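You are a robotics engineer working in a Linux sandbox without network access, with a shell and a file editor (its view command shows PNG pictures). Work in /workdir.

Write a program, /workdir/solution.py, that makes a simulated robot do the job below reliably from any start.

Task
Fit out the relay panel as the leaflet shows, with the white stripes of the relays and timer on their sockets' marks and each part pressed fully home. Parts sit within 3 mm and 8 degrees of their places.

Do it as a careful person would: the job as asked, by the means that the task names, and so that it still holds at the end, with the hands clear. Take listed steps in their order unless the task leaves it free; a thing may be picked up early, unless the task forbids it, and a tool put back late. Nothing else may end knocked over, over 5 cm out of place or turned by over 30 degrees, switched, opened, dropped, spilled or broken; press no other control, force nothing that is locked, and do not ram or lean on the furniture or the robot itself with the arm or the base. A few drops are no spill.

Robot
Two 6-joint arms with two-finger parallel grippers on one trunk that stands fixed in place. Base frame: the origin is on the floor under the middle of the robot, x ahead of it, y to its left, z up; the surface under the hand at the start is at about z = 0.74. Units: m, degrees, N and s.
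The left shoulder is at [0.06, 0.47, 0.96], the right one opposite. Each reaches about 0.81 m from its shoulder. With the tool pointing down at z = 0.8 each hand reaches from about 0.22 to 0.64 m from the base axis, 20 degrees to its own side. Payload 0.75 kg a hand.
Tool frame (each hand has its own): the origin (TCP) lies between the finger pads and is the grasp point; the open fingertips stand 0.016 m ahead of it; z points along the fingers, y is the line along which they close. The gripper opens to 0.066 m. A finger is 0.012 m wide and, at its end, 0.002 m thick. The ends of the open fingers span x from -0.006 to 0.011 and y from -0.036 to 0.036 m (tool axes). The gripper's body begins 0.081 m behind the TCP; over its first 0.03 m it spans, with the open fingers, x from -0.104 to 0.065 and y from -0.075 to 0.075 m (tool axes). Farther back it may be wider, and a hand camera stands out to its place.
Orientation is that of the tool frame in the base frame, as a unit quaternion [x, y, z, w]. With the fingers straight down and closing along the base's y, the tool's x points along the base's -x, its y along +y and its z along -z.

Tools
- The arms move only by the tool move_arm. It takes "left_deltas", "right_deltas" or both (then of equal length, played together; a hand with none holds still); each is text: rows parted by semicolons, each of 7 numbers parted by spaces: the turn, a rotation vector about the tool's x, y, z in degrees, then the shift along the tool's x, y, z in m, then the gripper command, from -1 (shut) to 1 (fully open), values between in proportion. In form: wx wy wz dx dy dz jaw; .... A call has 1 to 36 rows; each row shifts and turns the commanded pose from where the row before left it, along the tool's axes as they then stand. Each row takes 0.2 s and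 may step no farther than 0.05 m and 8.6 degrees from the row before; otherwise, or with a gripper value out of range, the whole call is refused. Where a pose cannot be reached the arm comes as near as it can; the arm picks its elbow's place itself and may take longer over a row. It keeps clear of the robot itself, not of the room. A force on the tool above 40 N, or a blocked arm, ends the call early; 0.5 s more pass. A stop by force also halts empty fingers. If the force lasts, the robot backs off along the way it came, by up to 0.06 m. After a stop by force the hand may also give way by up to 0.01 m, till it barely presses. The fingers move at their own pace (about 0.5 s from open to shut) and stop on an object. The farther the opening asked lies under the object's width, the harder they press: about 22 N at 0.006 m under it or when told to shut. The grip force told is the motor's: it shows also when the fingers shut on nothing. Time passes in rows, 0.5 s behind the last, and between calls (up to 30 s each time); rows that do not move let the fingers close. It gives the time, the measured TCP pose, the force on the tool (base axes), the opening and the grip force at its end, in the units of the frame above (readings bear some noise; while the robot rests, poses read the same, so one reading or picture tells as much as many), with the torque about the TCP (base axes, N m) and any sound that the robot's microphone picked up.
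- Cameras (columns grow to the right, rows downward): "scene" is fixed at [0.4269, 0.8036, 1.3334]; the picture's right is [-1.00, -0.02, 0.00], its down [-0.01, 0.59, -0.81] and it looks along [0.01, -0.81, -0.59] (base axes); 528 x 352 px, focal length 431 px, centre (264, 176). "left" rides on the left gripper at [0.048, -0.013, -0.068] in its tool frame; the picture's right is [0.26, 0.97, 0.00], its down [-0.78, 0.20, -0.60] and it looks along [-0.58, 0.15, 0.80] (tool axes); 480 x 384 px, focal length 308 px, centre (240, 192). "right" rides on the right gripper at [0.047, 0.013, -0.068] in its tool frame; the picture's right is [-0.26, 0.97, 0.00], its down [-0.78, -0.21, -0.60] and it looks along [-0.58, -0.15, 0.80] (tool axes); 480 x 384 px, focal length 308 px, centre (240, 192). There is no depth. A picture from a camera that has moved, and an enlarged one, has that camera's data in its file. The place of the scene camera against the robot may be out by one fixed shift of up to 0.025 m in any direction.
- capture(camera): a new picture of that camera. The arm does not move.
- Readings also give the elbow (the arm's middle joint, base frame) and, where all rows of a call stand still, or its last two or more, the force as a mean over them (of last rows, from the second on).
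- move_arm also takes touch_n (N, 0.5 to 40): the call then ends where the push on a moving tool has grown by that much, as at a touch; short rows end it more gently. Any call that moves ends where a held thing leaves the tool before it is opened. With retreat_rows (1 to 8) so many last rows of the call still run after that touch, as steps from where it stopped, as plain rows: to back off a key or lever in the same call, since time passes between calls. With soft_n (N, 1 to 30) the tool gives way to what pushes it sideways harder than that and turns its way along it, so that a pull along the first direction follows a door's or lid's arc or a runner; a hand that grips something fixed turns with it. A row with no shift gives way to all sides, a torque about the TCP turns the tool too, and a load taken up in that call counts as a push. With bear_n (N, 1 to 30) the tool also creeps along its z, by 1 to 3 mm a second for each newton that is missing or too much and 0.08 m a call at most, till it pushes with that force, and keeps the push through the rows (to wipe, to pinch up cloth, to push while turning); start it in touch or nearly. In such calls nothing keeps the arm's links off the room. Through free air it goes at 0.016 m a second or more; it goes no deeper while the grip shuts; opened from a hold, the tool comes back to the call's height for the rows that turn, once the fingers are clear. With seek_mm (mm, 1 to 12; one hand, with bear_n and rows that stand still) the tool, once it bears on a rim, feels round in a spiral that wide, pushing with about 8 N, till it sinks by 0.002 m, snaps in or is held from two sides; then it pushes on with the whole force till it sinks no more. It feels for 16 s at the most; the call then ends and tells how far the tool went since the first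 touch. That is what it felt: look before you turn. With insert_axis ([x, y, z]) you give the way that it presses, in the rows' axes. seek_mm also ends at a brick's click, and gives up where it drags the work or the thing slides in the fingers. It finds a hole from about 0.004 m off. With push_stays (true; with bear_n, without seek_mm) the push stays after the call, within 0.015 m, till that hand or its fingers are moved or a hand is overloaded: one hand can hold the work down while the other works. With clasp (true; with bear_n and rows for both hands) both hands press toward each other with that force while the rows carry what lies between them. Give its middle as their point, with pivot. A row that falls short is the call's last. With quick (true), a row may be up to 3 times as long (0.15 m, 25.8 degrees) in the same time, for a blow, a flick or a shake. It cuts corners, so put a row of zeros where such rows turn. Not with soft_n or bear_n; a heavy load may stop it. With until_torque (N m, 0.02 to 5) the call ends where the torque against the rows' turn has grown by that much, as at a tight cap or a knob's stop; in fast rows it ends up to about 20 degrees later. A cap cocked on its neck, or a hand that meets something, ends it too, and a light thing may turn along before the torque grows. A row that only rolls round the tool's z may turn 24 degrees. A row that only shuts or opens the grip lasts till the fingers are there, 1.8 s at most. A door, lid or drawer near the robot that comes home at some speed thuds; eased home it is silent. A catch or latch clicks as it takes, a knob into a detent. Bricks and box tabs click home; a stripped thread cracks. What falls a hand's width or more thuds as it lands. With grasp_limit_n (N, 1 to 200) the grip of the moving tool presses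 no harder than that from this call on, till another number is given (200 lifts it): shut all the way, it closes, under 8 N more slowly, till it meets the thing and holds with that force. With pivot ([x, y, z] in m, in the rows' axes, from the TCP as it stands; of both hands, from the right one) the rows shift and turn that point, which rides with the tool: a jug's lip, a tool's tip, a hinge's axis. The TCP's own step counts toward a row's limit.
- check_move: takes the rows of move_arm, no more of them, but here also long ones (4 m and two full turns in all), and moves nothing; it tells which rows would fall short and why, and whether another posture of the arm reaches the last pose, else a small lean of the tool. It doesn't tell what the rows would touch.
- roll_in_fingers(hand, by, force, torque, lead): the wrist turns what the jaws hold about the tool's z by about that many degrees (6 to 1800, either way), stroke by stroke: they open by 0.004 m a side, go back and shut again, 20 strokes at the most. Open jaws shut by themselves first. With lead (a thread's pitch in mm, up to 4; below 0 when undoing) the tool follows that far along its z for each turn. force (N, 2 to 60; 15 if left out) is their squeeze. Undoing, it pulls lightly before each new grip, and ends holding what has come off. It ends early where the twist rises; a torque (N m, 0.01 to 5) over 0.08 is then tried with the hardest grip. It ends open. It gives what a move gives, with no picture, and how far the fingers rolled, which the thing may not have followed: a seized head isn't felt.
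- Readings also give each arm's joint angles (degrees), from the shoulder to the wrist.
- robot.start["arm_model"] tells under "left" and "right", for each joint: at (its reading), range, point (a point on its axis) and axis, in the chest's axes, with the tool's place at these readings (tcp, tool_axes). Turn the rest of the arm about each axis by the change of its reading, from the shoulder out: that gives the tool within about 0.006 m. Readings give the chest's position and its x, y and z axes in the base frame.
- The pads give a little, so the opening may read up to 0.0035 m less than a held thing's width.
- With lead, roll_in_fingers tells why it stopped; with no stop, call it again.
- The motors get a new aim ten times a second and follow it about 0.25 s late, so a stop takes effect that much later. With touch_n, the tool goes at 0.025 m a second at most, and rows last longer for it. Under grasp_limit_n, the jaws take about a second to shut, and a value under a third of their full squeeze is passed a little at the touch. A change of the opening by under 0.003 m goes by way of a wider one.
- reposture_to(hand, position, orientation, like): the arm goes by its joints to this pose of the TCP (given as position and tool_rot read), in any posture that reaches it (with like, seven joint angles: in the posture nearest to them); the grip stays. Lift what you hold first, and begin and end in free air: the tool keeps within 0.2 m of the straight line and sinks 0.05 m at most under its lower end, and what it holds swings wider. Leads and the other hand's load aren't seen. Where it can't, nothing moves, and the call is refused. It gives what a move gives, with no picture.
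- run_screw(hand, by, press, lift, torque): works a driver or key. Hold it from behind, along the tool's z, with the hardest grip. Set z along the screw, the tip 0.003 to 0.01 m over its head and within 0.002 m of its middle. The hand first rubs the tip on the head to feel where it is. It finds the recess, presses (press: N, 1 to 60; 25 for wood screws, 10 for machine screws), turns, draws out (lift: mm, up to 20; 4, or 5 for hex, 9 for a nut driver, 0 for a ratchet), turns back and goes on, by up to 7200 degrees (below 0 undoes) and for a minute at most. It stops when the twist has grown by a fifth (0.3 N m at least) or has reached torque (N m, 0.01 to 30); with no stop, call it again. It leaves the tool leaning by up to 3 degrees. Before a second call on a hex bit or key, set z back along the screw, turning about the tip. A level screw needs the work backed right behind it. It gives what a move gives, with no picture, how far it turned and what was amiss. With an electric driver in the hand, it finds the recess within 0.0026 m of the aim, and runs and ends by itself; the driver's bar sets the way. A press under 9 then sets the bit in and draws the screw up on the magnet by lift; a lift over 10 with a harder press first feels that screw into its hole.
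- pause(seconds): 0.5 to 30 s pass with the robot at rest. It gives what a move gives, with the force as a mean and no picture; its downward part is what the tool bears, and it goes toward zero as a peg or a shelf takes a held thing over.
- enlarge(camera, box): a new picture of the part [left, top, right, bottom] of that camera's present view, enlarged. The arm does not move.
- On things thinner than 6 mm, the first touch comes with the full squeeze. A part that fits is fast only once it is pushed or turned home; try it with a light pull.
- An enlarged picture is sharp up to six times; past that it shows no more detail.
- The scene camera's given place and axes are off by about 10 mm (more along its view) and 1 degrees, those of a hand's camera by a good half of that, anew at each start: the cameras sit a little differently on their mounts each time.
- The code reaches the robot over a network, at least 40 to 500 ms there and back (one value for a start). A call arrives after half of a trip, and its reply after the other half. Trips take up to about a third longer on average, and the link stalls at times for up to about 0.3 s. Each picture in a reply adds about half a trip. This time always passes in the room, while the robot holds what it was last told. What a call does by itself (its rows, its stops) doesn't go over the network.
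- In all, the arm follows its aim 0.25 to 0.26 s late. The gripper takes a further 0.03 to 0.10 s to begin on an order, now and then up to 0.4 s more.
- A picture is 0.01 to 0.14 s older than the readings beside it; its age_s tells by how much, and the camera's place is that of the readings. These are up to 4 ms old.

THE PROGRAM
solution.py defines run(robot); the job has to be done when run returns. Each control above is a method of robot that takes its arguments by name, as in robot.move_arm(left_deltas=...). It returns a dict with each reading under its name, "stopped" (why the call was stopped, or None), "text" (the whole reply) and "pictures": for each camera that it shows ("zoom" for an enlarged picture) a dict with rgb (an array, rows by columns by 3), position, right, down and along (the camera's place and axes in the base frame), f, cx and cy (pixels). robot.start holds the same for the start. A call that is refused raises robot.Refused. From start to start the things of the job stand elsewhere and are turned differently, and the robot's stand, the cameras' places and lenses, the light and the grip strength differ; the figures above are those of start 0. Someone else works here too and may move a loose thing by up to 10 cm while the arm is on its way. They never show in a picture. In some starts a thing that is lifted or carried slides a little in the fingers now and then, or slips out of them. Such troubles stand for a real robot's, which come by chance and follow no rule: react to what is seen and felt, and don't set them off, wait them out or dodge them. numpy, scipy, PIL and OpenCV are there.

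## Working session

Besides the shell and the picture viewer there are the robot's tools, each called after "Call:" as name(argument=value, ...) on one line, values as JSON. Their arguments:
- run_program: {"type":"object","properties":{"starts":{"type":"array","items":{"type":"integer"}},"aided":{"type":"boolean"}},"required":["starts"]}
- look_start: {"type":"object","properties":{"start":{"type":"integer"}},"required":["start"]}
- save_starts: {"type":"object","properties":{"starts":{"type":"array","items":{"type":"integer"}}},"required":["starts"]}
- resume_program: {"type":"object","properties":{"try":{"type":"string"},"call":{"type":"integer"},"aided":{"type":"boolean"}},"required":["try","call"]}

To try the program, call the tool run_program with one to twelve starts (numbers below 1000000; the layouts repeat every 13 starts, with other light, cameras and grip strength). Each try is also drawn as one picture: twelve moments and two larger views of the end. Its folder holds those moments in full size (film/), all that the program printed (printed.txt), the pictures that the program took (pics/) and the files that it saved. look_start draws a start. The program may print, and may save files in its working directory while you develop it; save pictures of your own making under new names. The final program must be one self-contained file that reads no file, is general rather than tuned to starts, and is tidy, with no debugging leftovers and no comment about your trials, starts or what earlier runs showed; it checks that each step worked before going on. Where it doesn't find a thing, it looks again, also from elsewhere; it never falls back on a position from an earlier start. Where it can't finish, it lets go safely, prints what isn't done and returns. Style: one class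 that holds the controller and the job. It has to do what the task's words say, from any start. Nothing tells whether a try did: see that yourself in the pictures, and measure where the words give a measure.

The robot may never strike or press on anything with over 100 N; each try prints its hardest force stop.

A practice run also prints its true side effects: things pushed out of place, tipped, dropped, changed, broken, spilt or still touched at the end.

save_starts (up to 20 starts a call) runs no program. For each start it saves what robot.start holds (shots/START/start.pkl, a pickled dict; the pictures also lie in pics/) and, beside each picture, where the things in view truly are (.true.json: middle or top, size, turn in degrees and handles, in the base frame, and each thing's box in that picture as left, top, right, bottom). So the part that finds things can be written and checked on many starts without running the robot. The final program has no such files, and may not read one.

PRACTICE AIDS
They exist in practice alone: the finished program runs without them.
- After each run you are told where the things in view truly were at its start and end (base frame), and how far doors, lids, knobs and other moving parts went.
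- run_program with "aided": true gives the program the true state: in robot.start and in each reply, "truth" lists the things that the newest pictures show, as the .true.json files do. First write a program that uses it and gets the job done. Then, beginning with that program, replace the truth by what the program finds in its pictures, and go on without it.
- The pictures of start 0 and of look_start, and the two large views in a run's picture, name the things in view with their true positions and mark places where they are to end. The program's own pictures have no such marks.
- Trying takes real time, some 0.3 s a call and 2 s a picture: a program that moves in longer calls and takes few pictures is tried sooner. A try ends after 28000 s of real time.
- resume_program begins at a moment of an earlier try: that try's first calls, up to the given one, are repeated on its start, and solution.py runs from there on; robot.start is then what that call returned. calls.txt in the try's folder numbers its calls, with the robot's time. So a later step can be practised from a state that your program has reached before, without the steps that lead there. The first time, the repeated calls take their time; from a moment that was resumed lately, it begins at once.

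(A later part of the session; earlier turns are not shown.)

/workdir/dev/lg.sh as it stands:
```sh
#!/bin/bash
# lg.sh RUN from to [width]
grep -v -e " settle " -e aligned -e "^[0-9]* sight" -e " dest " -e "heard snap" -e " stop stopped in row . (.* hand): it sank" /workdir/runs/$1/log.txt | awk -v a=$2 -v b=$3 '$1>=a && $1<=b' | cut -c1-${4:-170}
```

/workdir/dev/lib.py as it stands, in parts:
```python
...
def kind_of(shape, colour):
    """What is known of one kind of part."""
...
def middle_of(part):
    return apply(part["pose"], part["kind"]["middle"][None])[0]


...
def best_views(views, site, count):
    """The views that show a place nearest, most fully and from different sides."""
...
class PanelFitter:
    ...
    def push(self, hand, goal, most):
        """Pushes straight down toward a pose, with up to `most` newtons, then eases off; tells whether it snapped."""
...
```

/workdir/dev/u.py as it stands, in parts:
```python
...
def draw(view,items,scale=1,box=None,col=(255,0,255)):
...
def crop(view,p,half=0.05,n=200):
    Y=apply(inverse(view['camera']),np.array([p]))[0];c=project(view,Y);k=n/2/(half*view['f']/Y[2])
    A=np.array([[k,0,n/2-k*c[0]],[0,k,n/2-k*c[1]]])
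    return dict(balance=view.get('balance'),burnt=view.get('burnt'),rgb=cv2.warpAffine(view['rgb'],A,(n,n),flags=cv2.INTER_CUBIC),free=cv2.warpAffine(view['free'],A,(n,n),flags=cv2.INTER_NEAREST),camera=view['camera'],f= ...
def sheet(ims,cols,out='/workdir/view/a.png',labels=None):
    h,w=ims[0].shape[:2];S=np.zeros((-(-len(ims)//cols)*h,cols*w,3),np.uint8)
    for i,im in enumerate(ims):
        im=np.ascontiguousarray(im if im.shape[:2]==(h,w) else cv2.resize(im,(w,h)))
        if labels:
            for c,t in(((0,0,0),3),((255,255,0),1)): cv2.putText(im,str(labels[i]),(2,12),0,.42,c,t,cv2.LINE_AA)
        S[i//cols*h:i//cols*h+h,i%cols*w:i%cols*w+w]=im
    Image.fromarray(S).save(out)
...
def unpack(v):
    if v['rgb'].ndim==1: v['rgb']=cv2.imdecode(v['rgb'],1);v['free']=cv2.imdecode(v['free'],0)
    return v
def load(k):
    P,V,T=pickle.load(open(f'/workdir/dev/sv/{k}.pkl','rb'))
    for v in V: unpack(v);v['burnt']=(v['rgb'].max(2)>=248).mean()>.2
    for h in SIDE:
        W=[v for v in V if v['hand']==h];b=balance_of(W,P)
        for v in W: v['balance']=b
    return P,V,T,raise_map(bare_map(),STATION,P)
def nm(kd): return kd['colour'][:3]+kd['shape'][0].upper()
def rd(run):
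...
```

```bash
cd /workdir && dev/lg.sh 023_start68 0 400 200; cat src/e_find.py
```

```text
12 mount 0.81 [ 1.4 2.4 0.2 -0.1 0.2 0.1]
106 mount 0.85 [-5.2 1.8 -3.6 0.3 -0.1 -0.2]
185 pass False 8 ['greenfuse', 'redfuse', 'greycover', 'redplug', 'yellowplug', 'blueplug', 'blackplug', 'bluerelay', 'orangerelay', 'greyrelay']
222 inspect [29, 30] greC g 1.17 o 0.79 from greC 1.07 1.17 2 moved [ 0.2 -0.4 0.2] 0 err [ 1.8 -1.7 -0.9] tilt 0 0 yaw 10.00 10 
230 inspect [31, 32] greC g 1.27 o 0.82 from greC 1.04 1.27 2 moved [-0.1 0.7 -0.3] 0 err [ 1. -1.5 -1.3] tilt 0 0 yaw 164.00 163 
240 inspect [33, 34] greC g 1.17 o 0.78 from greC 1.04 1.17 2 moved [-0.1 0.3 0.4] 0 err [ 0.7 -0.1 -1.4] tilt 0 0 yaw -87.00 93 
251 inspect [35, 36] redP g 1.34 o 0.85 from redP 1.00 1.34 5 moved [0.1 0.5 0.7] 1 err [-0.6 0. -0.2] tilt 0 0 yaw 118.00 -61 
271 inspect [37, 38] redF g 0.99 o 0.81 from redF 0.93 0.99 3 moved [ 0.4 -1. 1.2] 2 err [ 0.6 -1.7 0.6] tilt 0 1 yaw 172.00 -8 
280 inspect [39, 40] oraR g 0.98 o 0.84 from oraR 0.86 0.98 4 moved [-0.7 -0.1 -0.2] 0 err [-1.6 -0.5 -1.1] tilt 0 0 yaw 41.00 40 [ 2.7 -1. -1.4 -1.6]
289 inspect [41, 42] bluP g 1.10 o 0.81 from bluP 0.81 1.10 4 moved [-1. -0.3 0.4] 1 err [-1.7 0.2 -1.7] tilt 0 0 yaw 175.00 -4 
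302 inspect [43, 44] yelP g 1.02 o 0.81 from yelP 0.81 1.02 3 moved [-0.8 -0.2 0.6] 1 err [-0.6 -0.4 -0.1] tilt 0 0 yaw -67.00 -66 
309 inspect [45, 46] greR g 1.11 o 0.81 from greR 0.80 1.11 3 moved [-1.1 -0.1 -0.3] 1 err [-81.7 68.2 -11.6] tilt 69 89 yaw 90.00 57 [ 3.3 -0.4 0. -0.1]
323 inspect [47, 48] greF g 0.91 o 0.82 from greF 0.78 0.91 2 moved [ 0.2 -1.4 3.5] 1 err [-0.3 -2.1 2.1] tilt 0 1 yaw 82.00 -97 
334 inspect [49, 50] greF g 0.83 o 0.79 from greF 0.65 0.69 4 moved [1.3 0.5 2.5] 2 err [0.8 0.4 0.8] tilt 0 0 yaw 51.00 51 
347 inspect [51, 52] bluR g 0.84 o 0.78 from bluR 0.59 0.84 2 moved [ 0. -1. 0.9] 1 err [-2. -1.8 0.6] tilt 90 89 yaw 136.00 -139 [ 0.8 -0.3 -0.3 -0.8]
347 pass True 3 ['blackplug', 'bluerelay']
347 pass False 16 ['blackplug', 'bluerelay']
384 inspect [53, 54] blaP g 0.71 o 0.58 from blaP 0.59 0.67 5 moved [ 3.9 -11.1 0.3] 95 err [ 183.2 -648.2 -11.7] tilt 0 89 yaw 163.00 -95 
392 inspect [55, 56] blaP g 0.75 o 0.82 from blaP 0.45 0.75 5 moved [ 0.2 -1.1 0.8] 0 err [-0.3 -2.2 1.2] tilt 0 0 yaw 163.00 -17 
400 inspect [57, 58] bluR g 0.54 o 0.79 from bluR 0.33 0.47 3 moved [ 0.6 -12.6 -5.2] 171 err [ 77.9 -69.6 10.8] tilt 90 69 yaw 57.00 90 [ 0.6 -0.3 -0.6 -1. ]
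400 pass True 6 []
400 ==== MOVE green fuse 0.30 left [352.9 40.1 749.1] call 139 cpu 81 real 392


# ---------------------------------------------------------------- finding the parts

LEVELS = np.array([1, 7, 13, 20, 28, 37, 48, 62, 80, 105, 140, 190, 270]) * MM
COARSE = 2
SIGNS = ("red", "green", "blue", "yellow", "orange", "grey", "black", "thing")
BENCH_EDGE = 0.23


@functools.cache
def ground_plan(step=1):
    return np.moveaxis(np.mgrid[:MAP_SIZE[0]:step, :MAP_SIZE[1]:step], 0, -1) * CELL + MAP_CORNER


def cast_votes(views):
    """For points over the bench: the share of the views that show each colour there, and how many views do."""
    plan = ground_plan(COARSE)
    votes = np.zeros((len(LEVELS), *plan.shape[:2], len(SIGNS) + 1), np.uint16)
    for view in views:
        rgb = cv2.GaussianBlur(view["rgb"], (0, 0), 1.0)
        like = likeness(view, rgb)
        busy = cv2.morphologyEx(rgb, cv2.MORPH_GRADIENT, np.ones((5, 5))).max(2) / (rgb.max(2) + 40.0)
        like["thing"] = 1 - (like["mat"] + like["wood"] * (1 - like["yellow"]) * (1 - like["orange"])) * ramp(
            busy, 0.24, 0.12)
        layers = np.dstack([like[name] for name in SIGNS] + [view["free"]]) * view["free"][..., None] * 100
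        layers = [np.ascontiguousarray(three, np.uint8) for three in np.dsplit(layers, 3)]
        for level, tally in zip(LEVELS, votes):
            to_bench = np.array([[0, CELL * COARSE, MAP_CORNER[0]], [CELL * COARSE, 0, MAP_CORNER[1]],
                                 [0, 0, TABLE + level], [0, 0, 1]])
            if view["camera"][2, 3] > TABLE + level + 0.02:
                warp = lens(view) @ inverse(view["camera"])[:3] @ to_bench
                tally += np.dstack([cv2.warpPerspective(three, warp, plan.shape[1::-1], flags=cv2.WARP_INVERSE_MAP)
                                    for three in layers])
    seen = votes[..., -1] / np.float32(100)
    return {name: votes[..., k] / (100 * seen + 1e-3) for k, name in enumerate(SIGNS)}, seen


def clutter_of(views, things, known):
    """Map of how high other things than the known ones may stand, where no bare bench was seen.

    The tall things, the leaflets, lean away from the robot, and nothing stands close before the robot.
    """
    shares, seen = cast_votes([without(view, things, 5) for view in views])
    strange = padded(np.where(ground_plan()[..., 0] > BENCH_EDGE, known, 0), 0.04)[::COARSE, ::COARSE] < TABLE + MM
    filled = np.cumprod(np.where(seen < 2, strange & (shares["thing"] + (seen < 1) > 0.75), shares["thing"] > 0.8), 0)
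    heights = np.r_[0, LEVELS[1:], LEVELS[-1]].astype(np.float32)[filled.sum(0)]
    heights[ground_plan(COARSE)[..., 0] < np.where(seen[0] < 3, 0.34, BENCH_EDGE + 0.02)] = 0
    heights = cv2.morphologyEx(heights, cv2.MORPH_CLOSE, np.ones((3, 3)))
    heights = cv2.morphologyEx(heights, cv2.MORPH_OPEN, cv2.getStructuringElement(cv2.MORPH_ELLIPSE, (7, 7)))
    heights *= cv2.dilate(heights, np.ones((7, 7))) > 0.015
    for before, row, x in zip(heights, heights[1:], ground_plan(COARSE)[:, 0, 0]):
        sloping = np.minimum(np.maximum(before, 0.04) + 1.8 * CELL * COARSE, LEVELS[-1])
        row[:] = np.where((x > 0.68) & (before > 0.02), sloping, np.minimum(row, sloping))
    return TABLE + cv2.resize(heights, MAP_SIZE[::-1], interpolation=cv2.INTER_NEAREST)


def sites_of(shares, seen, fixed):
    """For each colour, places where something stands that is neither fixed nor large; the likeliest first."""
    plan, low = ground_plan(COARSE), LEVELS < 0.07
    large = cv2.blur(np.where(seen[0] < 1, 1, shares["thing"][0]), (21, 21)) > 0.8
    large = cv2.dilate(large.astype(np.uint8), np.ones((11, 11))) & (padded(fixed, 0.05)[::COARSE, ::COARSE] <= TABLE)
    above = TABLE + LEVELS[low, None, None] > padded(fixed, 0.006)[::COARSE, ::COARSE] + 0.005
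    weight = above * (large == 0) * (plan[..., 0] > BENCH_EDGE) * seen[low] / (seen[low] + 1) * (seen[low] > 1.5)
    sites = {}
    for name, share in shares.items():
        share = share[low] * shares["thing"][low]
        share = weight * np.array([cv2.GaussianBlur(one, (0, 0), 1.2) - 0.6 * cv2.blur(one, (25, 25)) for one in share])
        most = share.max(0)
        peaks = np.argwhere((most == cv2.dilate(most, np.ones((13, 13)))) & (most > 0.14))
        sites[name] = [np.r_[plan[row, column], TABLE + LEVELS[share[:, row, column].argmax()]]
                       for row, column in sorted(peaks, key=lambda cell: -most[tuple(cell)])[:40]]
    return sites


def attitudes(kind, leaning):
    """The ways in which a part may rest on a level surface, or else lean on something."""
    shape, quarters = kind["shape"], turn("z", np.arange(0, 360 if kind["colour"] == "grey" else 180, 90))
    if shape == "fuse":
        ways = turn("y", np.array([-30, -15, 15, 30, 90] if leaning else [0]))
    elif leaning:
        ways = combined(turn("y", np.array([-120, -105, -90, -75, -60, -42, -20, 20, 42, 60, 75, 90, 105, 120])),
                        turn("z", np.arange(0, 90 if shape == "relay" else 180, 22.5)))
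    else:
        ways = np.concatenate([quarters[::2], turn("y", [180]), combined(turn("y", np.array([-90, 90])), quarters)])
    return combined(turn("z", np.arange(0, 180, 12)), ways, pose(at=-kind["middle"]))


def lowest(kind, frames):
    return apply(frames, kind["fine"]["corners"])[..., 2].min(-1)


def best_views(views, site, count):
    """The views that show a place nearest, most fully and from different sides."""
    around = site + 0.03 * turn("z", np.arange(0, 360, 45))[:, :3, 0]
    eyes = np.array([view["camera"][:3, 3] - site for view in views])
    shown = np.array([lookup(view["free"], pixels(view, around)).mean() for view in views])
    worth = (shown > 0.5) * shown ** 2 * unit(eyes)[:, 2] * np.minimum([v["f"] for v in views] / norm(eyes), 1500)
    chosen = []
    while len(chosen) < count and worth.max() > 100:
        best = worth.argmax()
        chosen.append(views[best])
        worth = worth * (0.6 + 0.4 * ramp(norm(unit(eyes) - unit(eyes[best])), 0, 0.5))
        worth[best] = 0
    return chosen


def stripe_evidence(frame, views):
    """For each quarter turn of a relay, how much the views speak for its white mark and stripe being there."""
    spots = np.array([(-12.5, 0, 51)] + [(-16.8, 0, z) for z in (2.5, 12, 22, 32, 42)]) * MM
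    normals = np.array([(0, 0, 4.0)] + [(-1, 0, 0)] * 5)
    spots = (spots[:, None] + np.array([-9, -6.5, -1.2, 1.2, 6.5, 9])[:, None] * [0, MM, 0]).reshape(-1, 3)
    frames, evidence = frame @ turn("z", np.arange(0, 360, 90)), np.zeros(4)
    for view in views:
        at = pixels(view, apply(frames, spots)).reshape(4, -1, 3, 2, 2)
        left, middle, right = np.moveaxis(lookup(view["rgb"], at).min(-1).mean(-1), -1, 0)
        eyes = apply(inverse(frames), view["camera"][None, :3, 3])
        sharpness = (unit(eyes) * unit(normals)).sum(-1) * view["f"] / norm(eyes)
        weight = ramp(sharpness, 150, 900) * ramp((unit(eyes) * unit(normals)).sum(-1), 0.2, 0.45) * norm(normals)
        contrast = (middle - np.maximum(left, right)) / (middle + 30)
        evidence += (weight * lookup(view["free"], at).min((-1, -2)) * (contrast.clip(0, 0.25) - 0.07)).sum(1)
    return evidence


def grade(kind, frame, views):
    """How well the views show the part at this pose: edges and colours, from 0 to about 1."""
    model, marks = kind["fine"], []
    for view in views:
        eye = (inverse(frame) @ view["camera"])[:3, 3]
        facing = (unit(eye - model["spots"]) * model["spot_normals"]).sum(1)
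        index = np.flatnonzero(facing > 0.1)
        index = index[~hidden(model, eye, model["spots"][index])]
        at = pixels(view, apply(frame, model["spots"][index]))
        weight, like = facing[index] * lookup(view["free"], at), likeness(view, lookup(view["rgb"], at))
        width = max(0.6 * MM * view["f"] / norm(eye), 0.6)
        edges = find_edges(kind["rough"], frame, view, 2.5 * width)
        if edges and weight.sum() > 0.4 * facing[index].sum():
            groups = [weight * (model["colours"][index] == name) for name in like]
            shares = [group @ like[name] / (group.sum() + 1e-9) for name, group in zip(like, groups)]
            colour = np.exp(np.average(np.log(np.add(shares, 0.1)), weights=np.sum(groups, 1) ** 0.7))
            marks.append((colour, misfit(kind["rough"], frame, view, edges, width)[1].mean()))
    return np.mean(marks, 0) if marks else np.zeros(2)


def examine(kind, site, views, fixed, leaning, reach=0.022):
    """The best fit of a part of this kind near a site."""
    views = best_views(views, site, 5)
    if not views:
        return {"grade": 0, "outline": 0}
    ways = attitudes(kind, leaning)
    low, high = np.percentile(fixed[norm(ground_plan() - site[:2]) < 0.03], [0, 55 if leaning else 80])
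    floors = np.linspace(low, high, min(int((high - low) / 0.006 + 1.5), 2 if leaning else 4))
    frames = combined(shift(*site[:2], floors), shift(z=-lowest(kind, ways)) @ ways)
    scores, frames = search(kind["rough"], frames, views[:4], np.r_[site[:2], floors[0] + 0.02], reach, 0.0018)
    fits, starts = [], []
    for frame in frames[np.argsort(-scores)[:40]]:
        middle = apply(frame, kind["middle"][None])[0]
        if len(fits) < 3 and all(norm(middle - at) + 0.02 * norm(frame[:3, 2] - axis) > 0.006 for at, axis in starts):
            starts.append((middle, frame[:3, 2]))
            fits.append(fit_part({"kind": kind, "pose": frame}, views, fixed))
    return max(fits, key=lambda fit: fit["grade"])


def rested(kind, frame, fixed):
    """The pose put right where the part can only be flat on the bench, and how firmly a fit should keep to it."""
    model = kind["fine"]
    ups = unit(frame[2:3, :3] * [0, 1, 1]) if kind["shape"] == "fuse" else np.vstack([np.eye(3), -np.eye(3)])
    up = frame[:3, :3] @ ups[np.argmax(ups @ frame[2, :3])]
    middle = apply(frame, kind["middle"][None])[0]
    under = lookup(fixed, cells(middle + 1.1 * (apply(frame, model["points"]) - middle)))
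    if up[2] < 0.9 or under.max() > TABLE + MM:
        return frame, stiffness(3, 3)
    flat = pose(spin(unit(np.cross(up, UP)) * np.arccos(min(up[2], 1))), middle) @ pose(at=-middle) @ frame
    axes = carried(pose(flat[:3, :3]))
    return shift(z=TABLE - lowest(kind, flat)) @ flat, axes.T @ stiffness((3, 3, 0.4), (0.3, 0.3, 5)) @ axes


def fit_part(part, views, fixed):
    """The part as the views show it near its pose, with a grade from 0 to about 1."""
    kind = part["kind"]
    frame = refine(kind["rough"], part["pose"], views, (2.5, 1.5, 0.8), stiffness(3, 5))[0]
    frame, prior = rested(kind, frame, fixed)
    frame = refine(kind["rough"], frame, views, (1.5, 0.8), prior)[0]
    views = [centred(view, kind, frame) for view in views]
    part = with_stripe({**part, "pose": refine(kind["rough"], frame, views, (1.2, 0.6), prior)[0]}, views)
    frame = refine(kind["fine"], part["pose"], views, (0.6, 0.3), rested(kind, part["pose"], fixed)[1])[0]
    colour, edges = grade(kind, frame, views)
    body = kind["rough"]["points"][kind["rough"]["points"][:, 2] > -MM]
    gap = np.sort(headroom(fixed, frame @ pose(at=body), np.zeros((1, 3))))
    sunk, afloat = -gap[len(gap) // 8], headroom(fixed, frame, kind["fine"]["points"])
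    likely = ramp(sunk, 0.012, 0.004) * ramp(afloat, 0.014, 0.005)
    return {**part, "pose": frame, "grade": 2 * colour * (edges - 0.2) * likely, "outline": edges * likely}


def overlap(a, b):
    """Whether two parts would take up the same room."""
    def inside(one, other):
        points = apply(inverse(other["pose"]) @ one["pose"], one["kind"]["rough"]["spots"])
        return np.any([(points @ normals.T < levels + 2 * MM).all(1)
                       for normals, levels, *_ in other["kind"]["rough"]["hulls"]], 0).mean()

    return max(inside(a, b), inside(b, a)) > 0.25


def centred(view, kind, frame):
    """The view with its camera shifted by the few millimetres that make it agree best with a part's pose."""
    found = search(kind["rough"], frame[None], [view], apply(frame, kind["middle"][None])[0], 0.004, MM, 1)[1][0]
    return {**view, "camera": frame @ inverse(found) @ view["camera"]}


def with_stripe(part, views):
    """The part, turned if it is a relay so that its stripe is where these views and earlier ones speak for."""
    if part["kind"]["shape"] != "relay":
        return part
    evidence = 0.6 * part.get("stripe", 0) + stripe_evidence(part["pose"], views)
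    return {**part, "pose": part["pose"] @ turn("z", 90 * evidence.argmax()),
            "stripe": np.roll(evidence, -evidence.argmax())}


def guesses(kinds, sites, views, fixed, known, leaning, own, any_colour):
    """Fits of these kinds at so many unexplained sites of their own colour and of any colour; the best first."""
    fits = []
    for kind in kinds:
        first, second = ([site for site in sites[name] if all(
            norm((site - middle_of(part))[:2]) > 0.02 for part in known)] for name in (kind["colour"], "thing"))
        fits += [examine(kind, site, views, fixed, leaning) for site in first[:own] + second[:any_colour]]
    return sorted((fit for fit in fits if fit["grade"] > 0.25), key=lambda fit: -fit["grade"])


def spotted(part, view):
    """The part's pose, shifted across the line of sight to where this view shows it, and how well it does."""
    kind, axes = part["kind"], carried(pose((inverse(view["camera"]) @ part["pose"])[:3, :3]))
    prior = axes.T @ stiffness((3, 3, 0.05), (0.03, 0.03, 0.3)) @ axes
    frame = refine(kind["rough"], part["pose"], [view], (3, 2, 1.2, 0.6), prior)[0]
    return frame, refine(kind["rough"], frame, [view], (0.8, 0.6), stiffness(0.3, 0.5))[2]


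def off_seat(part, seated):
    """How far a part is from a seat: sideways, upward and in degrees."""
    miss, shape = middle_of(part) - middle_of(seated), part["kind"]["shape"]
    along, _, upright = (part["pose"][:3, :3] * seated["pose"][:3, :3]).sum(0)
    level = min(along if shape == "relay" else abs(along), 1 if shape == "fuse" else upright, 1)
    return norm(miss[:2]), miss[2], np.degrees(np.arccos(max(level, -1)))


def entered(part, seated):
    """Whether a part stands in this seat so that pressing will take it home."""
    aside, height, degrees = off_seat(part, seated)
    return part["kind"] is seated["kind"] and aside < 0.005 and degrees < 14 and height < 0.0095
```

```bash
cd /workdir && cat src/c_vision.py
```

```text
# ---------------------------------------------------------------- pictures

LOOK_DOWN = np.diag([1.0, -1.0, -1.0])
DIRECTIONS = 8


def camera_of(picture):
    left, _, right = np.linalg.svd(np.array([picture["right"], picture["down"], picture["along"]]).T)
    return pose(left @ right, picture["position"])


def make_view(picture, camera):
    """A picture with its camera's pose; `free` marks the pixels that show the room."""
    rgb = np.ascontiguousarray(picture["rgb"], np.uint8)
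    return {"rgb": rgb, "camera": camera, "f": picture["f"], "free": np.ones(rgb.shape[:2], np.uint8),
            "centre": np.array([picture["cx"], picture["cy"]]) - 0.5, "burnt": (rgb.max(2) >= 248).mean() > 0.2,
            "balance": np.ones(3, np.float32)}


def lens(view):
    return np.array([[view["f"], 0, view["centre"][0]], [0, view["f"], view["centre"][1]], [0, 0, 1]])


def project(view, seen):
    """Pixels of points given in the camera's frame."""
    return seen[..., :2] / np.maximum(seen[..., 2:], 1e-3) * view["f"] + view["centre"]


def pixels(view, points):
    return project(view, apply(inverse(view["camera"]), points))


def lookup(image, at):
    """The image's values at the pixels; zero outside it."""
    column, row = np.moveaxis(np.rint(at).astype(int), -1, 0)
    rows, columns = image.shape[:2]
    values = image[row.clip(0, rows - 1), column.clip(0, columns - 1)]
    values[(row < 0) | (row >= rows) | (column < 0) | (column >= columns)] = 0
    return values


def without(view, things, grow):
    """The view with these solids, each lot at its pose, left out; `grow` is a margin in millimetres."""
    free = view["free"].copy()
    for solids, frame in things:
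        for rings, _ in solids:
            seen = apply(inverse(view["camera"]) @ frame, rings.reshape(-1, 3))
            if seen[:, 2].max() > 0.02:
                hull = cv2.convexHull(np.rint(project(view, seen).clip(-3e4, 3e4)).astype(np.int32))
                cv2.fillConvexPoly(free, hull, 0)
                cv2.polylines(free, [hull], True, 0, 1 + int(2 * grow * MM * view["f"] / seen[:, 2].max()))
    return {**view, "free": free}


def rectify(view, site, half, pixel):
    """The view as if its camera looked straight down, cut to a square round the site."""
    count = int(half / pixel)
    eye = view["camera"][:3, 3]
    seen = LOOK_DOWN @ (site - eye)
    out = {**view, "camera": pose(LOOK_DOWN, eye), "f": seen[2] / pixel, "centre": count - seen[:2] / pixel}
    warp = lens(out) @ LOOK_DOWN @ view["camera"][:3, :3] @ np.linalg.inv(lens(view))
    smooth = cv2.GaussianBlur(view["rgb"], (0, 0), 0.4 * pixel * view["f"] / norm(seen))
    out["rgb"] = cv2.warpPerspective(smooth, warp, (2 * count + 1,) * 2, borderMode=cv2.BORDER_REPLICATE)
    out["free"] = cv2.warpPerspective(view["free"], warp, (2 * count + 1,) * 2, flags=cv2.INTER_NEAREST)
    return out


def ramp(value, low, high):
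    return np.clip((value - low) / (high - low), 0, 1)


def colour_classes(rgb):
    hsv = cv2.cvtColor(rgb.reshape(-1, 1, 3).astype(np.float32), cv2.COLOR_RGB2HSV).reshape(rgb.shape)
    hue, depth, light = np.moveaxis(hsv, -1, 0)
    depth = depth * light / (light + 12)

    def tint(middle, width, pale, deep):
        return ramp(np.abs((hue - middle + 180) % 360 - 180), width + 6, width) * ramp(depth, pale, deep)

    mat = tint(158, 24, 0.07, 0.12) * ramp(depth, 0.46, 0.38) * ramp(light, 30, 50)
    plain = ramp(depth, 0.3, 0.18) * (1 - mat)
    return {"red": tint(357, 11, 0.2, 0.35), "orange": tint(21, 8, 0.35, 0.6), "yellow": tint(50, 7, 0.35, 0.5),
            "green": tint(138, 16, 0.33, 0.45), "blue": tint(221, 11, 0.2, 0.35), "mat": mat,
            "wood": tint(37, 13, 0.13, 0.2), "brass": tint(45, 12, 0.2, 0.35), "clear": 0.5 * (1 - mat),
            "black": ramp(light, 140, 80) * ramp(depth * light, 35, 22) * (1 - mat),
            "white": plain * ramp(light, 100, 190), "grey": plain * ramp(light, 40, 65), "steel": 0.8 * plain}


@functools.cache
def burnt_classes():
    """Tables of the colour classes for a burnt-out picture, where a full channel may stand for a far brighter one."""
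    tables = colour_classes(np.moveaxis(np.mgrid[4:384:8, 4:384:8, 4:384:8], 0, -1))
    for axis in range(3):
        tables = {name: np.maximum.reduceat(table, range(32), axis) for name, table in tables.items()}
    return tables


def likeness(view, rgb):
    """How much each of these pixels of the view looks like each of the colours that the models name, from 0 to 1."""
    like = colour_classes(rgb * view["balance"])
    full = (rgb.max(-1) >= 248) & (view["burnt"] | (rgb.min(-1) < 228))
    index = tuple(rgb[full].T // 8)
    for name, table in burnt_classes().items():
        like[name][full] = table[index]
    return like


def edge_maps(view):
    """For each direction, how surely an edge of that direction runs near each pixel."""
    image = view["rgb"].astype(np.float32)
    dx, dy = (cv2.Sobel(image, -1, *order, scale=0.125) for order in ((1, 0), (0, 1)))
    xx, yy, xy = (dx * dx).sum(2), (dy * dy).sum(2), (dx * dy).sum(2)
    contrast = (xx + yy) / (image.mean(2) + 40) ** 2
    strength = contrast / (contrast + 0.1 ** 2) * np.minimum(contrast / cv2.dilate(contrast + 1e-9, None) * 1.5, 1)
    angle = np.arctan2(2 * xy, xx - yy)
    maps = [strength * ramp(np.cos(angle - 2 * np.pi * k / DIRECTIONS), 0.5, 0.95) for k in range(DIRECTIONS)]
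    maps = np.array([cv2.GaussianBlur(cv2.dilate(one, None), (0, 0), 0.9) for one in maps])
    return maps - cv2.blur(maps.mean(0), (9, 9)) - 0.1


def search(model, frames, views, site, reach, pixel, stride=2):
    """Tries each of the poses at every level shift up to `reach`; gives the scores and the best shifted poses."""
    span = norm(apply(frames, model["corners"][::3]) - site).max()
    steps = np.arange(-int(reach / pixel / stride), int(reach / pixel / stride) + 1) * stride
    across, down = (grid.ravel() for grid in np.meshgrid(steps, steps))
    names, colours = np.unique(model["colours"], return_inverse=True)
    total = np.zeros((len(frames), len(across)), np.float32)
    for view in views:
        view = rectify(view, site, reach + 1.4 * span, pixel)
        like, size = likeness(view, view["rgb"]), len(view["rgb"])
        cues = (np.concatenate([edge_maps(view), [like[name] - 0.35 for name in names]]) * view["free"]).ravel()
        to_camera = inverse(view["camera"]) @ frames
        eyes = inverse(to_camera)[:, None, :3, 3]
        at = project(view, apply(to_camera, model["points"]))
        run = project(view, apply(to_camera, model["points"] + pixel * model["tangents"])) - at
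        direction = np.rint(np.arctan2(run[..., 0], -run[..., 1]) / np.pi * DIRECTIONS).astype(int) % DIRECTIONS
        facing = (unit(eyes - model["spots"]) * model["spot_normals"]).sum(-1).clip(0)
        weights = np.hstack([outlined(model, eyes) * norm(run).clip(0, 1), facing]).astype(np.float32)
        channel = np.hstack([direction, np.broadcast_to(DIRECTIONS + colours, facing.shape)])
        at = np.hstack([at, project(view, apply(to_camera, model["spots"]))])
        at = np.rint(at).astype(int).clip(steps[-1], size - 1 - steps[-1])
        index = (channel * size + at[..., 1]) * size + at[..., 0]
        for score, weight, place in zip(total, weights, index):
            score += weight[weight > 0] @ cues[place[weight > 0, None] + down * size + across]
    best = total.argmax(1)
    return total.max(1), shift(across[best] * pixel, -down[best] * pixel) @ frames


def find_edges(model, frame, view, reach):
    """For each visible point on the model's edges, the three strongest picture edges across it."""
    to_camera = inverse(view["camera"]) @ frame
    index = visible_edges(model, inverse(to_camera)[:3, 3])
    seen = apply(to_camera, model["points"][index])
    at = project(view, seen)
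    run = project(view, seen + model["tangents"][index] @ to_camera[:3, :3].T * 1e-4) - at
    keep = (seen[:, 2] > 0.02) & (lookup(view["free"], at) > 0) & (norm(run) * seen[:, 2] > 0.25e-4 * view["f"])
    if not keep.any():
        return None
    index, at, run = index[keep], at[keep], unit(run[keep])
    normal = run[:, ::-1] * [1, -1]
    steps = np.arange(-reach - 1.5, reach + 1.6, 0.5)
    line = (at[:, None] + steps[:, None] * normal[:, None]).astype(np.float32)
    profile = sum(cv2.remap(view["rgb"], line + (k * run[:, None]).astype(np.float32), None, cv2.INTER_LINEAR,
                            borderMode=cv2.BORDER_REPLICATE).astype(np.float32) for k in (-1.5, -0.5, 0.5, 1.5))
    profile = cv2.GaussianBlur(profile / 4, (5, 1), 1.0)
    slope = norm(profile[:, 2:] - profile[:, :-2])
    before, here, after = slope[:, :-2], slope[:, 1:-1], slope[:, 2:]
    contrast = np.where((here > before) & (here >= after), here / (profile[:, 2:-2].mean(2) + 40), 0)
    place = steps[2:-2] + 0.25 * (after - before) / np.maximum(2 * here - before - after, 1e-6)
    order = np.argsort(-contrast, 1)[:, :3]
    contrast, place = np.take_along_axis(contrast, order, 1), np.take_along_axis(place, order, 1).clip(-99, 99)
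    return {"index": index, "normal": normal, "level": (at * normal).sum(1)[:, None] + place,
            "weight": contrast ** 2 / (contrast ** 2 + 0.1 ** 2) * np.sqrt(contrast / (contrast[:, :1] + 1e-9))}


def misfit(model, frame, view, edges, blur):
    """How far each edge point is off in pixels, its weight, and how a nudge of the model moves it."""
    to_camera, points, normal = inverse(view["camera"]) @ frame, model["points"][edges["index"]], edges["normal"]
    seen = apply(to_camera, points)
    off = edges["level"] - (project(view, seen) * normal).sum(1)[:, None]
    weight = edges["weight"] * np.exp(-0.5 * (off / blur) ** 2)
    support = weight.sum(1)
    rate = np.c_[normal, -(normal * seen[:, :2]).sum(1) / seen[:, 2]] * view["f"] / seen[:, 2:] @ to_camera[:3, :3]
    return (weight * off).sum(1) / (support + 1e-12), support / (support + 0.15), np.c_[rate, np.cross(points, rate)]


def refine(model, frame, views, blurs, prior, anchor=None):
    """Fits the model's edges to the views, from coarse to fine; `blurs` are in millimetres.

    Gives the pose, the information that the views hold on it, and the share of the edges that were found.
    """
    anchor = frame if anchor is None else anchor
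    for blur in blurs:
        widths = [max(blur * MM * view["f"] / norm(view["camera"][:3, 3] - frame[:3, 3]), 0.6) for view in views]
        found = [find_edges(model, frame, view, 2.5 * width) for view, width in zip(views, widths)]
        for _ in range(4):
            information, pull, weights = np.zeros((6, 6)), -prior @ offset(anchor, frame), [np.zeros(3)]
            for view, edges, width in zip(views, found, widths):
                if edges:
                    off, weight, rate = misfit(model, frame, view, edges, width)
                    information += rate.T * weight @ rate / width ** 2
                    pull += rate.T @ (weight * off) / width ** 2
                    weights.append(weight)
            frame = frame @ nudge(np.linalg.solve(information + prior, pull))
    return frame, information, np.concatenate(weights).mean()


def find_mount(view, opening):
    """Where a hand's camera truly sits on its tool, from the outline of the open fingers."""
    model = make_model(finger_solids(opening)[:2], 0.7)
    model["crease"][:] = False
    model["normals"][:, model["points"][:, 2] < -0.022] = 0
    index = visible_edges(model, view["camera"][:3, 3])
    points, outward = model["points"][index], unit(model["normals"].sum(0)[index]) * 0.8 * MM
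    light = ramp(cv2.GaussianBlur(view["rgb"].max(2).astype(np.float32), (0, 0), 1.0), 30, 100)
    moves = np.stack(np.meshgrid(*[np.linspace(-22, 22, 41) * MM] * 3), -1).reshape(41, -1, 1, 3)
    contrast = np.array([(lookup(light, pixels(view, (points + outward)[::3] + move))
                          - lookup(light, pixels(view, (points - outward)[::3] + move))).sum(1) for move in moves])
    start = pose(at=moves.reshape(-1, 3)[contrast.argmax()])
    fingers, _, support = refine(model, start, [view], (1, 0.5, 0.25, 0.2), stiffness(5, 0.4), np.eye(4))
    return inverse(fingers) @ view["camera"], support


def balance_of(views, panel):
    """The gains that take the colour cast out of a camera, judged by the mat round the panel."""
    mat = apply(panel, np.array([(x, y, 0) for x in (-0.13, -0.11, 0.11, 0.13) for y in np.arange(-0.25, 0.15, 0.01)]))
    colours = np.concatenate([lookup(view["rgb"] * view["free"][..., None], pixels(view, mat)) for view in views])
    colours = colours[(colours.min(1) > 40) & (colours.max(1) < 248)]
    return np.float32([0.84, 1, 0.945] / np.median(colours / colours[:, 1:2], 0) if len(colours) > 30 else [1, 1, 1])
```

```bash
cd /workdir && cat > dev/t_raw.py <<'E'
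"""RUN cols size n...: raw crops round fits"""
exec(open('/workdir/dev/u.py').read())
ims=[];L=[];size=int(sys.argv[3]);D=rd(sys.argv[1])
for a in sys.argv[4:]:
    if '_' in a: D=rd(a);continue
    n=int(a);v=unpack(D['view'][n]);m=None
    for w,V,s,c,T,g in D['fit']:
        for k,cam in V:
            if k==n: v['camera']=cam;m=middle_of(dict(kind=kind_of(s,c),pose=T))
    ims.append((crop(v,m,.045,size) if size and m is not None else v)['rgb']);L.append(n)
sheet(ims,int(sys.argv[2]),labels=L)
E
python3 dev/t_raw.py 023_start68 6 210 45 46 51 52 57 58 175 176 178 179 196 197 023_start67 197 198 206 207 204 205
```

```text
(no output)
```

View /workdir/view/a.png

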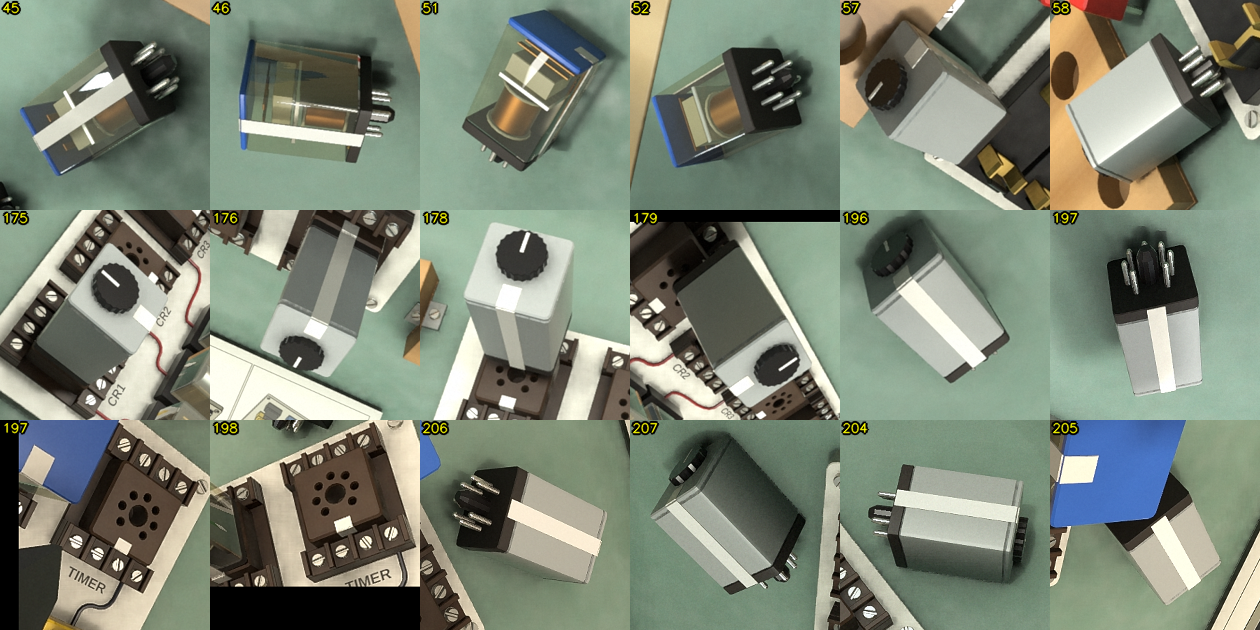

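```bash
cd /workdir; cat > dev/pu.py <<'E'
import sys,re
for r in sys.argv[1:]:
    o='';
    for l in open(f'/workdir/runs/{r}/log.txt'):
        w=l.replace('[',' ').replace(']',' ').replace(',',' ').split()
        if '====' in l: cur='%s %s%s %s'%(w[0],w[3][:3],w[4][0].upper(),w[6][0])
        elif len(w)>1 and w[1]=='seek' and w[2]=='False': o+='\n'+cur+' seekF h'+w[5]
        elif len(w)>1 and w[1]=='push':
            if float(w[2])<4: o+='\n    push@'+w[0]+' aside %s,%s:'%(w[3],w[4])
            o+=' %.1f/%.0f'%(float(w[5]),float(w[8]))+('*SNAP' if w[9]=='True' else '')
        elif 'heard' in l and o: o+=' (%s %s)'%(w[0],w[2])
        elif 'off seat' in l and o: o+=' off'+w[4]
    print('##',r,o)
E
python3 dev/pu.py 023_start68 023_start70 | grep -v "bluR l seekF h-" | cut -c1-220 | awk 'NR<12 || /## 023_start70/{f=1} NR==12{f=0} f'
```

```text
## 023_start68 
1014 redP l seekF h5.2
    push@1044 aside 0.1,-0.7: 5.2/2 5.1/-3 4.9/4 4.8/1 4.9/6 4.8/4 4.8/4 5.1/8 5.0/9 5.0/13 4.7/14 4.3/15 off2.69 (1095 snap)
    push@1096 aside 0.8,-0.9: 5.4/4*SNAP off1.92
1111 yelP l seekF h4.9
    push@1147 aside 0.3,-1.9: 5.9/-1 6.0/-2 6.0/-1 6.0/1 5.7/1 5.6/1 6.0/4 5.9/6 5.8/6 5.9/10 5.8/12 5.7/15 off4.06
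    push@1201 aside 0.8,1.3: 7.3/1 6.7/2 6.6/3 6.5/4 6.3/9 (1205 snap) 6.0/11*SNAP off2.04
    push@1238 aside 0.2,-0.2: 4.2/2 4.3/2 4.2/3 4.2/7 4.0/9 3.6/13 3.3/16 3.2/18 3.1/21 3.0/22 3.0/24 3.0/24 off0.95 (1296 snap) off1.12 (1348 snap) off1.77
    push@1430 aside 0.7,-0.2: 0.2/13 0.0/15 -0.1/18 -0.1/18 -0.1/19 -0.2/21 -0.2/25 -0.3/26 -0.4/27 -0.7/29 -0.8/30 -1.1/31
    push@1533 aside 0.9,-0.5: 0.7/1 0.5/3 0.4/2 0.4/4 0.4/4 0.2/9 0.1/10 0.1/12 -0.0/12 -0.0/14 -0.1/18 -0.2/18
    push@1702 aside -0.3,0.2: -0.1/6 -0.0/8 0.0/9 -0.0/10 -0.0/13 -0.0/15 -0.2/16 -0.2/22 -0.3/22 -0.3/24 -0.6/25 -0.6/28
## 023_start70 
    push@642 aside 0.9,0.8: 1.9/2 -0.2/10 -0.4/14 -0.6/17 -0.7/21 -1.1/23 -1.2/26 -1.4/29 off0.22 (690 snap) off0.35 (815 snap) off0.14 (924 snap) off0.25 (981 snap) off0.35
1006 redP l seekF h5.6
    push@1045 aside 1.,-0.5: 5.7/1 5.7/1 5.6/3 5.5/4 5.5/6 5.5/5 5.5/9 5.2/10 5.2/11 5.2/11 5.0/12 3.2/14 (1056 snap) off2.20
    push@1089 aside 0.9,0.9: 4.6/5 4.6/5 4.6/8 4.4/10 4.2/12 3.4/14 3.1/17 2.9/17 2.9/19 2.8/22 2.8/24 2.7/27 off0.25
    push@1135 aside -0.,-0.9: 3.9/4 3.9/5 3.7/7 3.6/9 3.5/12 3.6/14 3.5/17 3.4/19 3.3/20 3.3/22 3.2/25 3.1/25
1162 oraR l seekF h0.7 off1.03
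    push@1281 aside 0.8,0.1: 3.7/7 3.6/7 3.6/9 3.5/10 3.4/14 3.3/11 3.3/15 3.1/16 3.0/19 2.9/23 2.8/22 2.8/22 off0.50 (1341 snap) off1.63
1368 bluP l seekF h3.3
    push@1406 aside 0.5,-0.7: 3.1/0 2.9/3 2.8/-2 2.8/1 2.8/3 2.7/4 2.7/6 2.6/8 (1413 snap) 2.5/10*SNAP off1.23 (1467 snap) off1.87
1548 bluR l seekF h3.4
    push@1586 aside 2.8,0.1: 4.1/2 4.2/0 4.3/2 4.3/3 4.2/6 4.0/8 4.0/7 3.9/9 3.9/13 3.7/15 (1595 snap) 3.5/14*SNAP off0.48
1613 oraR l seekF h0.6
    push@1660 aside -0.8,0.5: 1.9/-1 2.0/4 1.8/7 1.7/9 1.6/13 (1664 snap) 1.1/16*SNAP off0.96 (1716 snap) off-0.15 (1787 snap) off0.33
```

```bash
cd /workdir && dev/lg.sh 023_start70 1006 1320 160 | grep -v " push "; ls dev/sv; cat dev/t_plan.py
```

```text
1006 inspect [123, 124] greC g 1.25 o 0.83 from greC 1.14 1.25 1 moved [-0.2 -0.8 -0.8] 2 err [ 0.1 -0. -0.9] tilt 0 0 yaw -91.00 -90 
1006 off seat 0.12 0.35 0.56 True
1006 ==== MOVE red plug 0.70 left [612.2 217.6 761.1] call 449 cpu 87 real 852
1013 hover [125] redP g 1.17 o 0.81 moved [-0.7 -0.7 0.1] 0 err [-0.5 -0.7 -0.8] tilt 6 6 yaw 0.00 0 
1020 shut 12.00 13.00 [-0. 1. 0.] 31.80
1035 measure [126, 127] redP g 1.17 o 0.78 moved [ 0.4 0.1 -1. ] 2 err [-0.5 0.1 -0.6] tilt 1 2 yaw -90.00 -89 
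1039 measure [128, 129] redP g 1.17 o 0.78 moved [0.5 0.1 0.1] 0 err [-0.2 -0.2 -0.2] tilt 1 0 yaw -91.00 -90 
1039 pre [-0.2 0.8 21.1 0.5 -0.2 -0.7]
1044 seek False [ 1.1 -0.5 5.6 0. 1. -0. ]
1044 measure [130, 131] redP g 1.17 o 0.71 moved [-0.5 0.1 0.1] 1 err [-0.4 -0.4 -0.6] tilt 3 2 yaw -90.00 -89 
1073 inspect [132, 133] redP g 1.08 o 0.81 from redP 1.17 1.08 2 moved [ 0.5 -0.2 -0.4] 1 err [-0. -0.5 -1. ] tilt 1 1 yaw -90.00 -89 
1073 off seat 0.48 2.20 1.11 True
1118 inspect [135, 136] redP g 0.99 o 0.73 from redP 1.08 0.99 3 moved [-2.2 -0.8 -2. ] 10 err [-2.3 -0.3 -2. ] tilt 0 9 yaw -90.00 -89 
1118 off seat 2.28 0.25 9.84 False
1162 inspect [138, 139] redP g 0.93 o 0.73 from redP 0.99 0.91 3 moved [ 1.8 0.6 16.5] 169 err [-0.5 0.3 14.5] tilt 0 179 yaw -90.00 -89 
1162 ==== MOVE orange relay 4.12 left [347.9 24.4 772.7] call 546 cpu 95 real 975
1177 hover [140] oraR g 1.00 o 0.84 moved [-0.1 0.2 0. ] 0 err [-0.2 -1. 0.7] tilt 0 0 yaw 92.00 91 [ 3.3 -1.3 -1.5 -1.6]
1184 shut 32.00 32.80 [ 0.6 -0.5 -0.6] 32.40
1198 measure [141, 142] oraR g 1.00 o 0.77 moved [0. 0.6 0.4] 0 err [-0.5 0.2 -0. ] tilt 0 0 yaw -60.00 -59 [ 3.3 -1.3 -1.5 -1.6]
1201 measure [143, 144] oraR g 1.00 o 0.78 moved [ 0.3 -0. 0. ] 0 err [-0.1 0. 0.2] tilt 0 0 yaw -60.00 -60 [ 3.4 -1.2 -1.2 -1. ]
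1201 pre [ 0.1 0. 21.1 -0.2 -0.1 -0.1]
1220 stop None []
1220 seek False [ 2.6 -0.6 0.7 0. 0.2 -0.1]
1220 measure [145, 146] oraR g 1.00 o 0.77 moved [-0.3 -0.2 -0. ] 0 err [ 0.2 -0.5 -0.2] tilt 0 0 yaw -60.00 -60 [ 3.4 -1.2 -1. -0.6]
1237 inspect [147, 148] oraR g 1.19 o 0.86 from oraR 1.00 1.19 2 moved [ 0. 0.2 -0.7] 0 err [ 0.2 -0.3 -0.9] tilt 0 0 yaw -60.00 -59 [ 4.3 -1.3 -1.1 -1. ]
1237 ==== MOVE red plug 7.97 right [505.5 27.9 785.5] call 575 cpu 97 real 1027
1243 hover [149] redP g 0.93 o 0.58 moved [-0.3 -1.6 3.8] 0 err [-0.7 -1.3 18.4] tilt 0 179 yaw -90.00 -89 
1243 MISHAP the part isn't where it was
1265 inspect [150, 151] redP g 0.93 o 0.78 from redP 0.93 0.82 2 moved [ 0.4 -0.1 -15.7] 179 err [-0.1 0.1 -1.2] tilt 0 0 yaw -90.00 -90 
1265 off seat 0.17 1.03 0.54 False
1315 inspect [153, 154] redP g 1.09 o 0.81 from redP 0.93 1.09 2 moved [ 0.2 0.2 -0.5] 1 err [ 0.2 0.3 -1.8] tilt 1 1 yaw -90.00 -90 
1315 off seat 0.37 0.50 1.24 False
1315 ==== MOVE yellow plug 3.01 left [377.2 147.7 758.5] call 612 cpu 99 real 1088
1319 hover [155] yelP g 1.22 o 0.82 moved [-0.9 0.1 1.5] 0 err [-0.7 0.2 1. ] tilt 0 0 yaw 27.00 27 
26.pkl
27.pkl
28.pkl
29.pkl
31.npy
31.parts
31.pkl
32.pkl
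33.pkl
35.pkl
39.npy
39.parts
39.pkl
40.npy
40.parts
40.pkl
48.npy
48.parts
48.pkl
54.npy
54.parts
54.pkl
55.npy
55.parts
55.pkl
56.npy
56.parts
56.pkl
57.npy
57.parts
57.pkl
58.npy
58.parts
58.pkl
59.npy
59.parts
59.pkl
60.npy
60.parts
60.pkl
61.npy
61.parts
61.pkl
62.npy
62.parts
62.pkl
63.npy
63.parts
63.pkl
64.npy
64.parts
64.pkl
from u import *
tl=lambda T:np.degrees(np.arccos(-T[2,2]))
for k in sys.argv[1:]:
    P,parts=pickle.load(open(f'sv/{k}.parts','rb'));parts=[dict(kind=kind_of(a,b),pose=c) for a,b,c in parts];fx=raise_map(np.full(MAP_SIZE,TABLE,np.float32),STATION,P);print('==',k,int(k)%13,P[:2,3],end=' ');t0=time.time()
    for p in parts: p['pose']=rested(p['kind'],p['pose'],fx)[0]
    todo=[dict(kind=a,pose=P@b,home=True) for a,b in steps_of_job()];n=0
    while todo and n<40:
        n+=1;m=next_move(todo,parts,fx,P);p=m['part']
        if m['cost']==np.inf: print(nm(p['kind']),'FAIL',end=' | ');p.update(todo.pop(0));continue
        F=m['rests'];c=effort(m['hand'],m['margins'],F@m['grasp'],m['width']+PLAY)+m['onward'];to=F[c.argmin()];w='hole' if lowest(p['kind'],to)>TABLE+.001 else 'stand' if to[2,2]>.9 else 'lie'
        if m['seated']:
            S=alike(p['kind'],m['seated']['pose']);d=effort(m['hand'],m['margins'],S@m['grasp'],m['width']+RELEASE)
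            if d.min()<c.min(): w='';to=S[d.argmin()]
        print('%s%s %s %.1f %.0f>%.0f %s'%(nm(p['kind']),'*'*(not m['seated']),m['hand'][0],m['cost'],tl(m['tool']),tl(to@m['grasp']),w),end='| ')
        p['pose']=to;p['moves']=p.get('moves',0)+1
        if not w: p.update(todo.pop(0))
    print('%.0fs'%(time.time()-t0),n)
```

```bash
cd /workdir/dev && cat > t_a.py <<'E'
from u import *
P,V,T,fx=load(40)
_,parts=pickle.load(open('sv/40.parts','rb'));parts=[dict(kind=kind_of(a,b),pose=c) for a,b,c in parts]
print(P[:3,3])
for p in parts: print(nm(p['kind']),middle_of(p)*1e3,p['pose'][:3,2])
p=[p for p in parts if nm(p['kind'])=='yelP'][0]
W=best_views(V,middle_of(p),4)
sheet([draw(crop(v,middle_of(p),.1,320),[(p['kind']['rough'],p['pose'])]) for v in W],4)
E
python3 t_a.py
```

```text
[ 0.54 -0.04  0.74]
bluR [393.98 -54.67 757.73] [-1.    0.06 -0.  ]
oraR [375.76 244.06 755.67] [-0.93  0.37  0.01]
bluR [426.78   0.69 773.87] [0.   0.01 1.  ]
greR [534.66 112.59 772.05] [0.01 0.   1.  ]
greF [ 451.81 -201.84  746.45] [ 0.03 -0.08  1.  ]
greF [ 378.89 -404.74  740.85] [0.04 0.04 1.  ]
redF [ 572.25 -444.92  744.26] [-0.11  0.13  0.99]
greC [ 559.22 -213.28  757.7 ] [-0.    0.01  1.  ]
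greC [ 619.48 -341.37  757.13] [0.01 0.02 1.  ]
greC [ 319.56 -218.71  756.71] [0.01 0.01 1.  ]
redP [ 671.84 -127.56  757.52] [-0.01  0.01  1.  ]
bluP [687.44 189.41 757.59] [-0.   -0.01  1.  ]
blaP [434.91  48.08 750.27] [-0.04 -1.   -0.03]
yelP [641.95  98.7  743.51] [-0.89 -0.46 -0.04]
```

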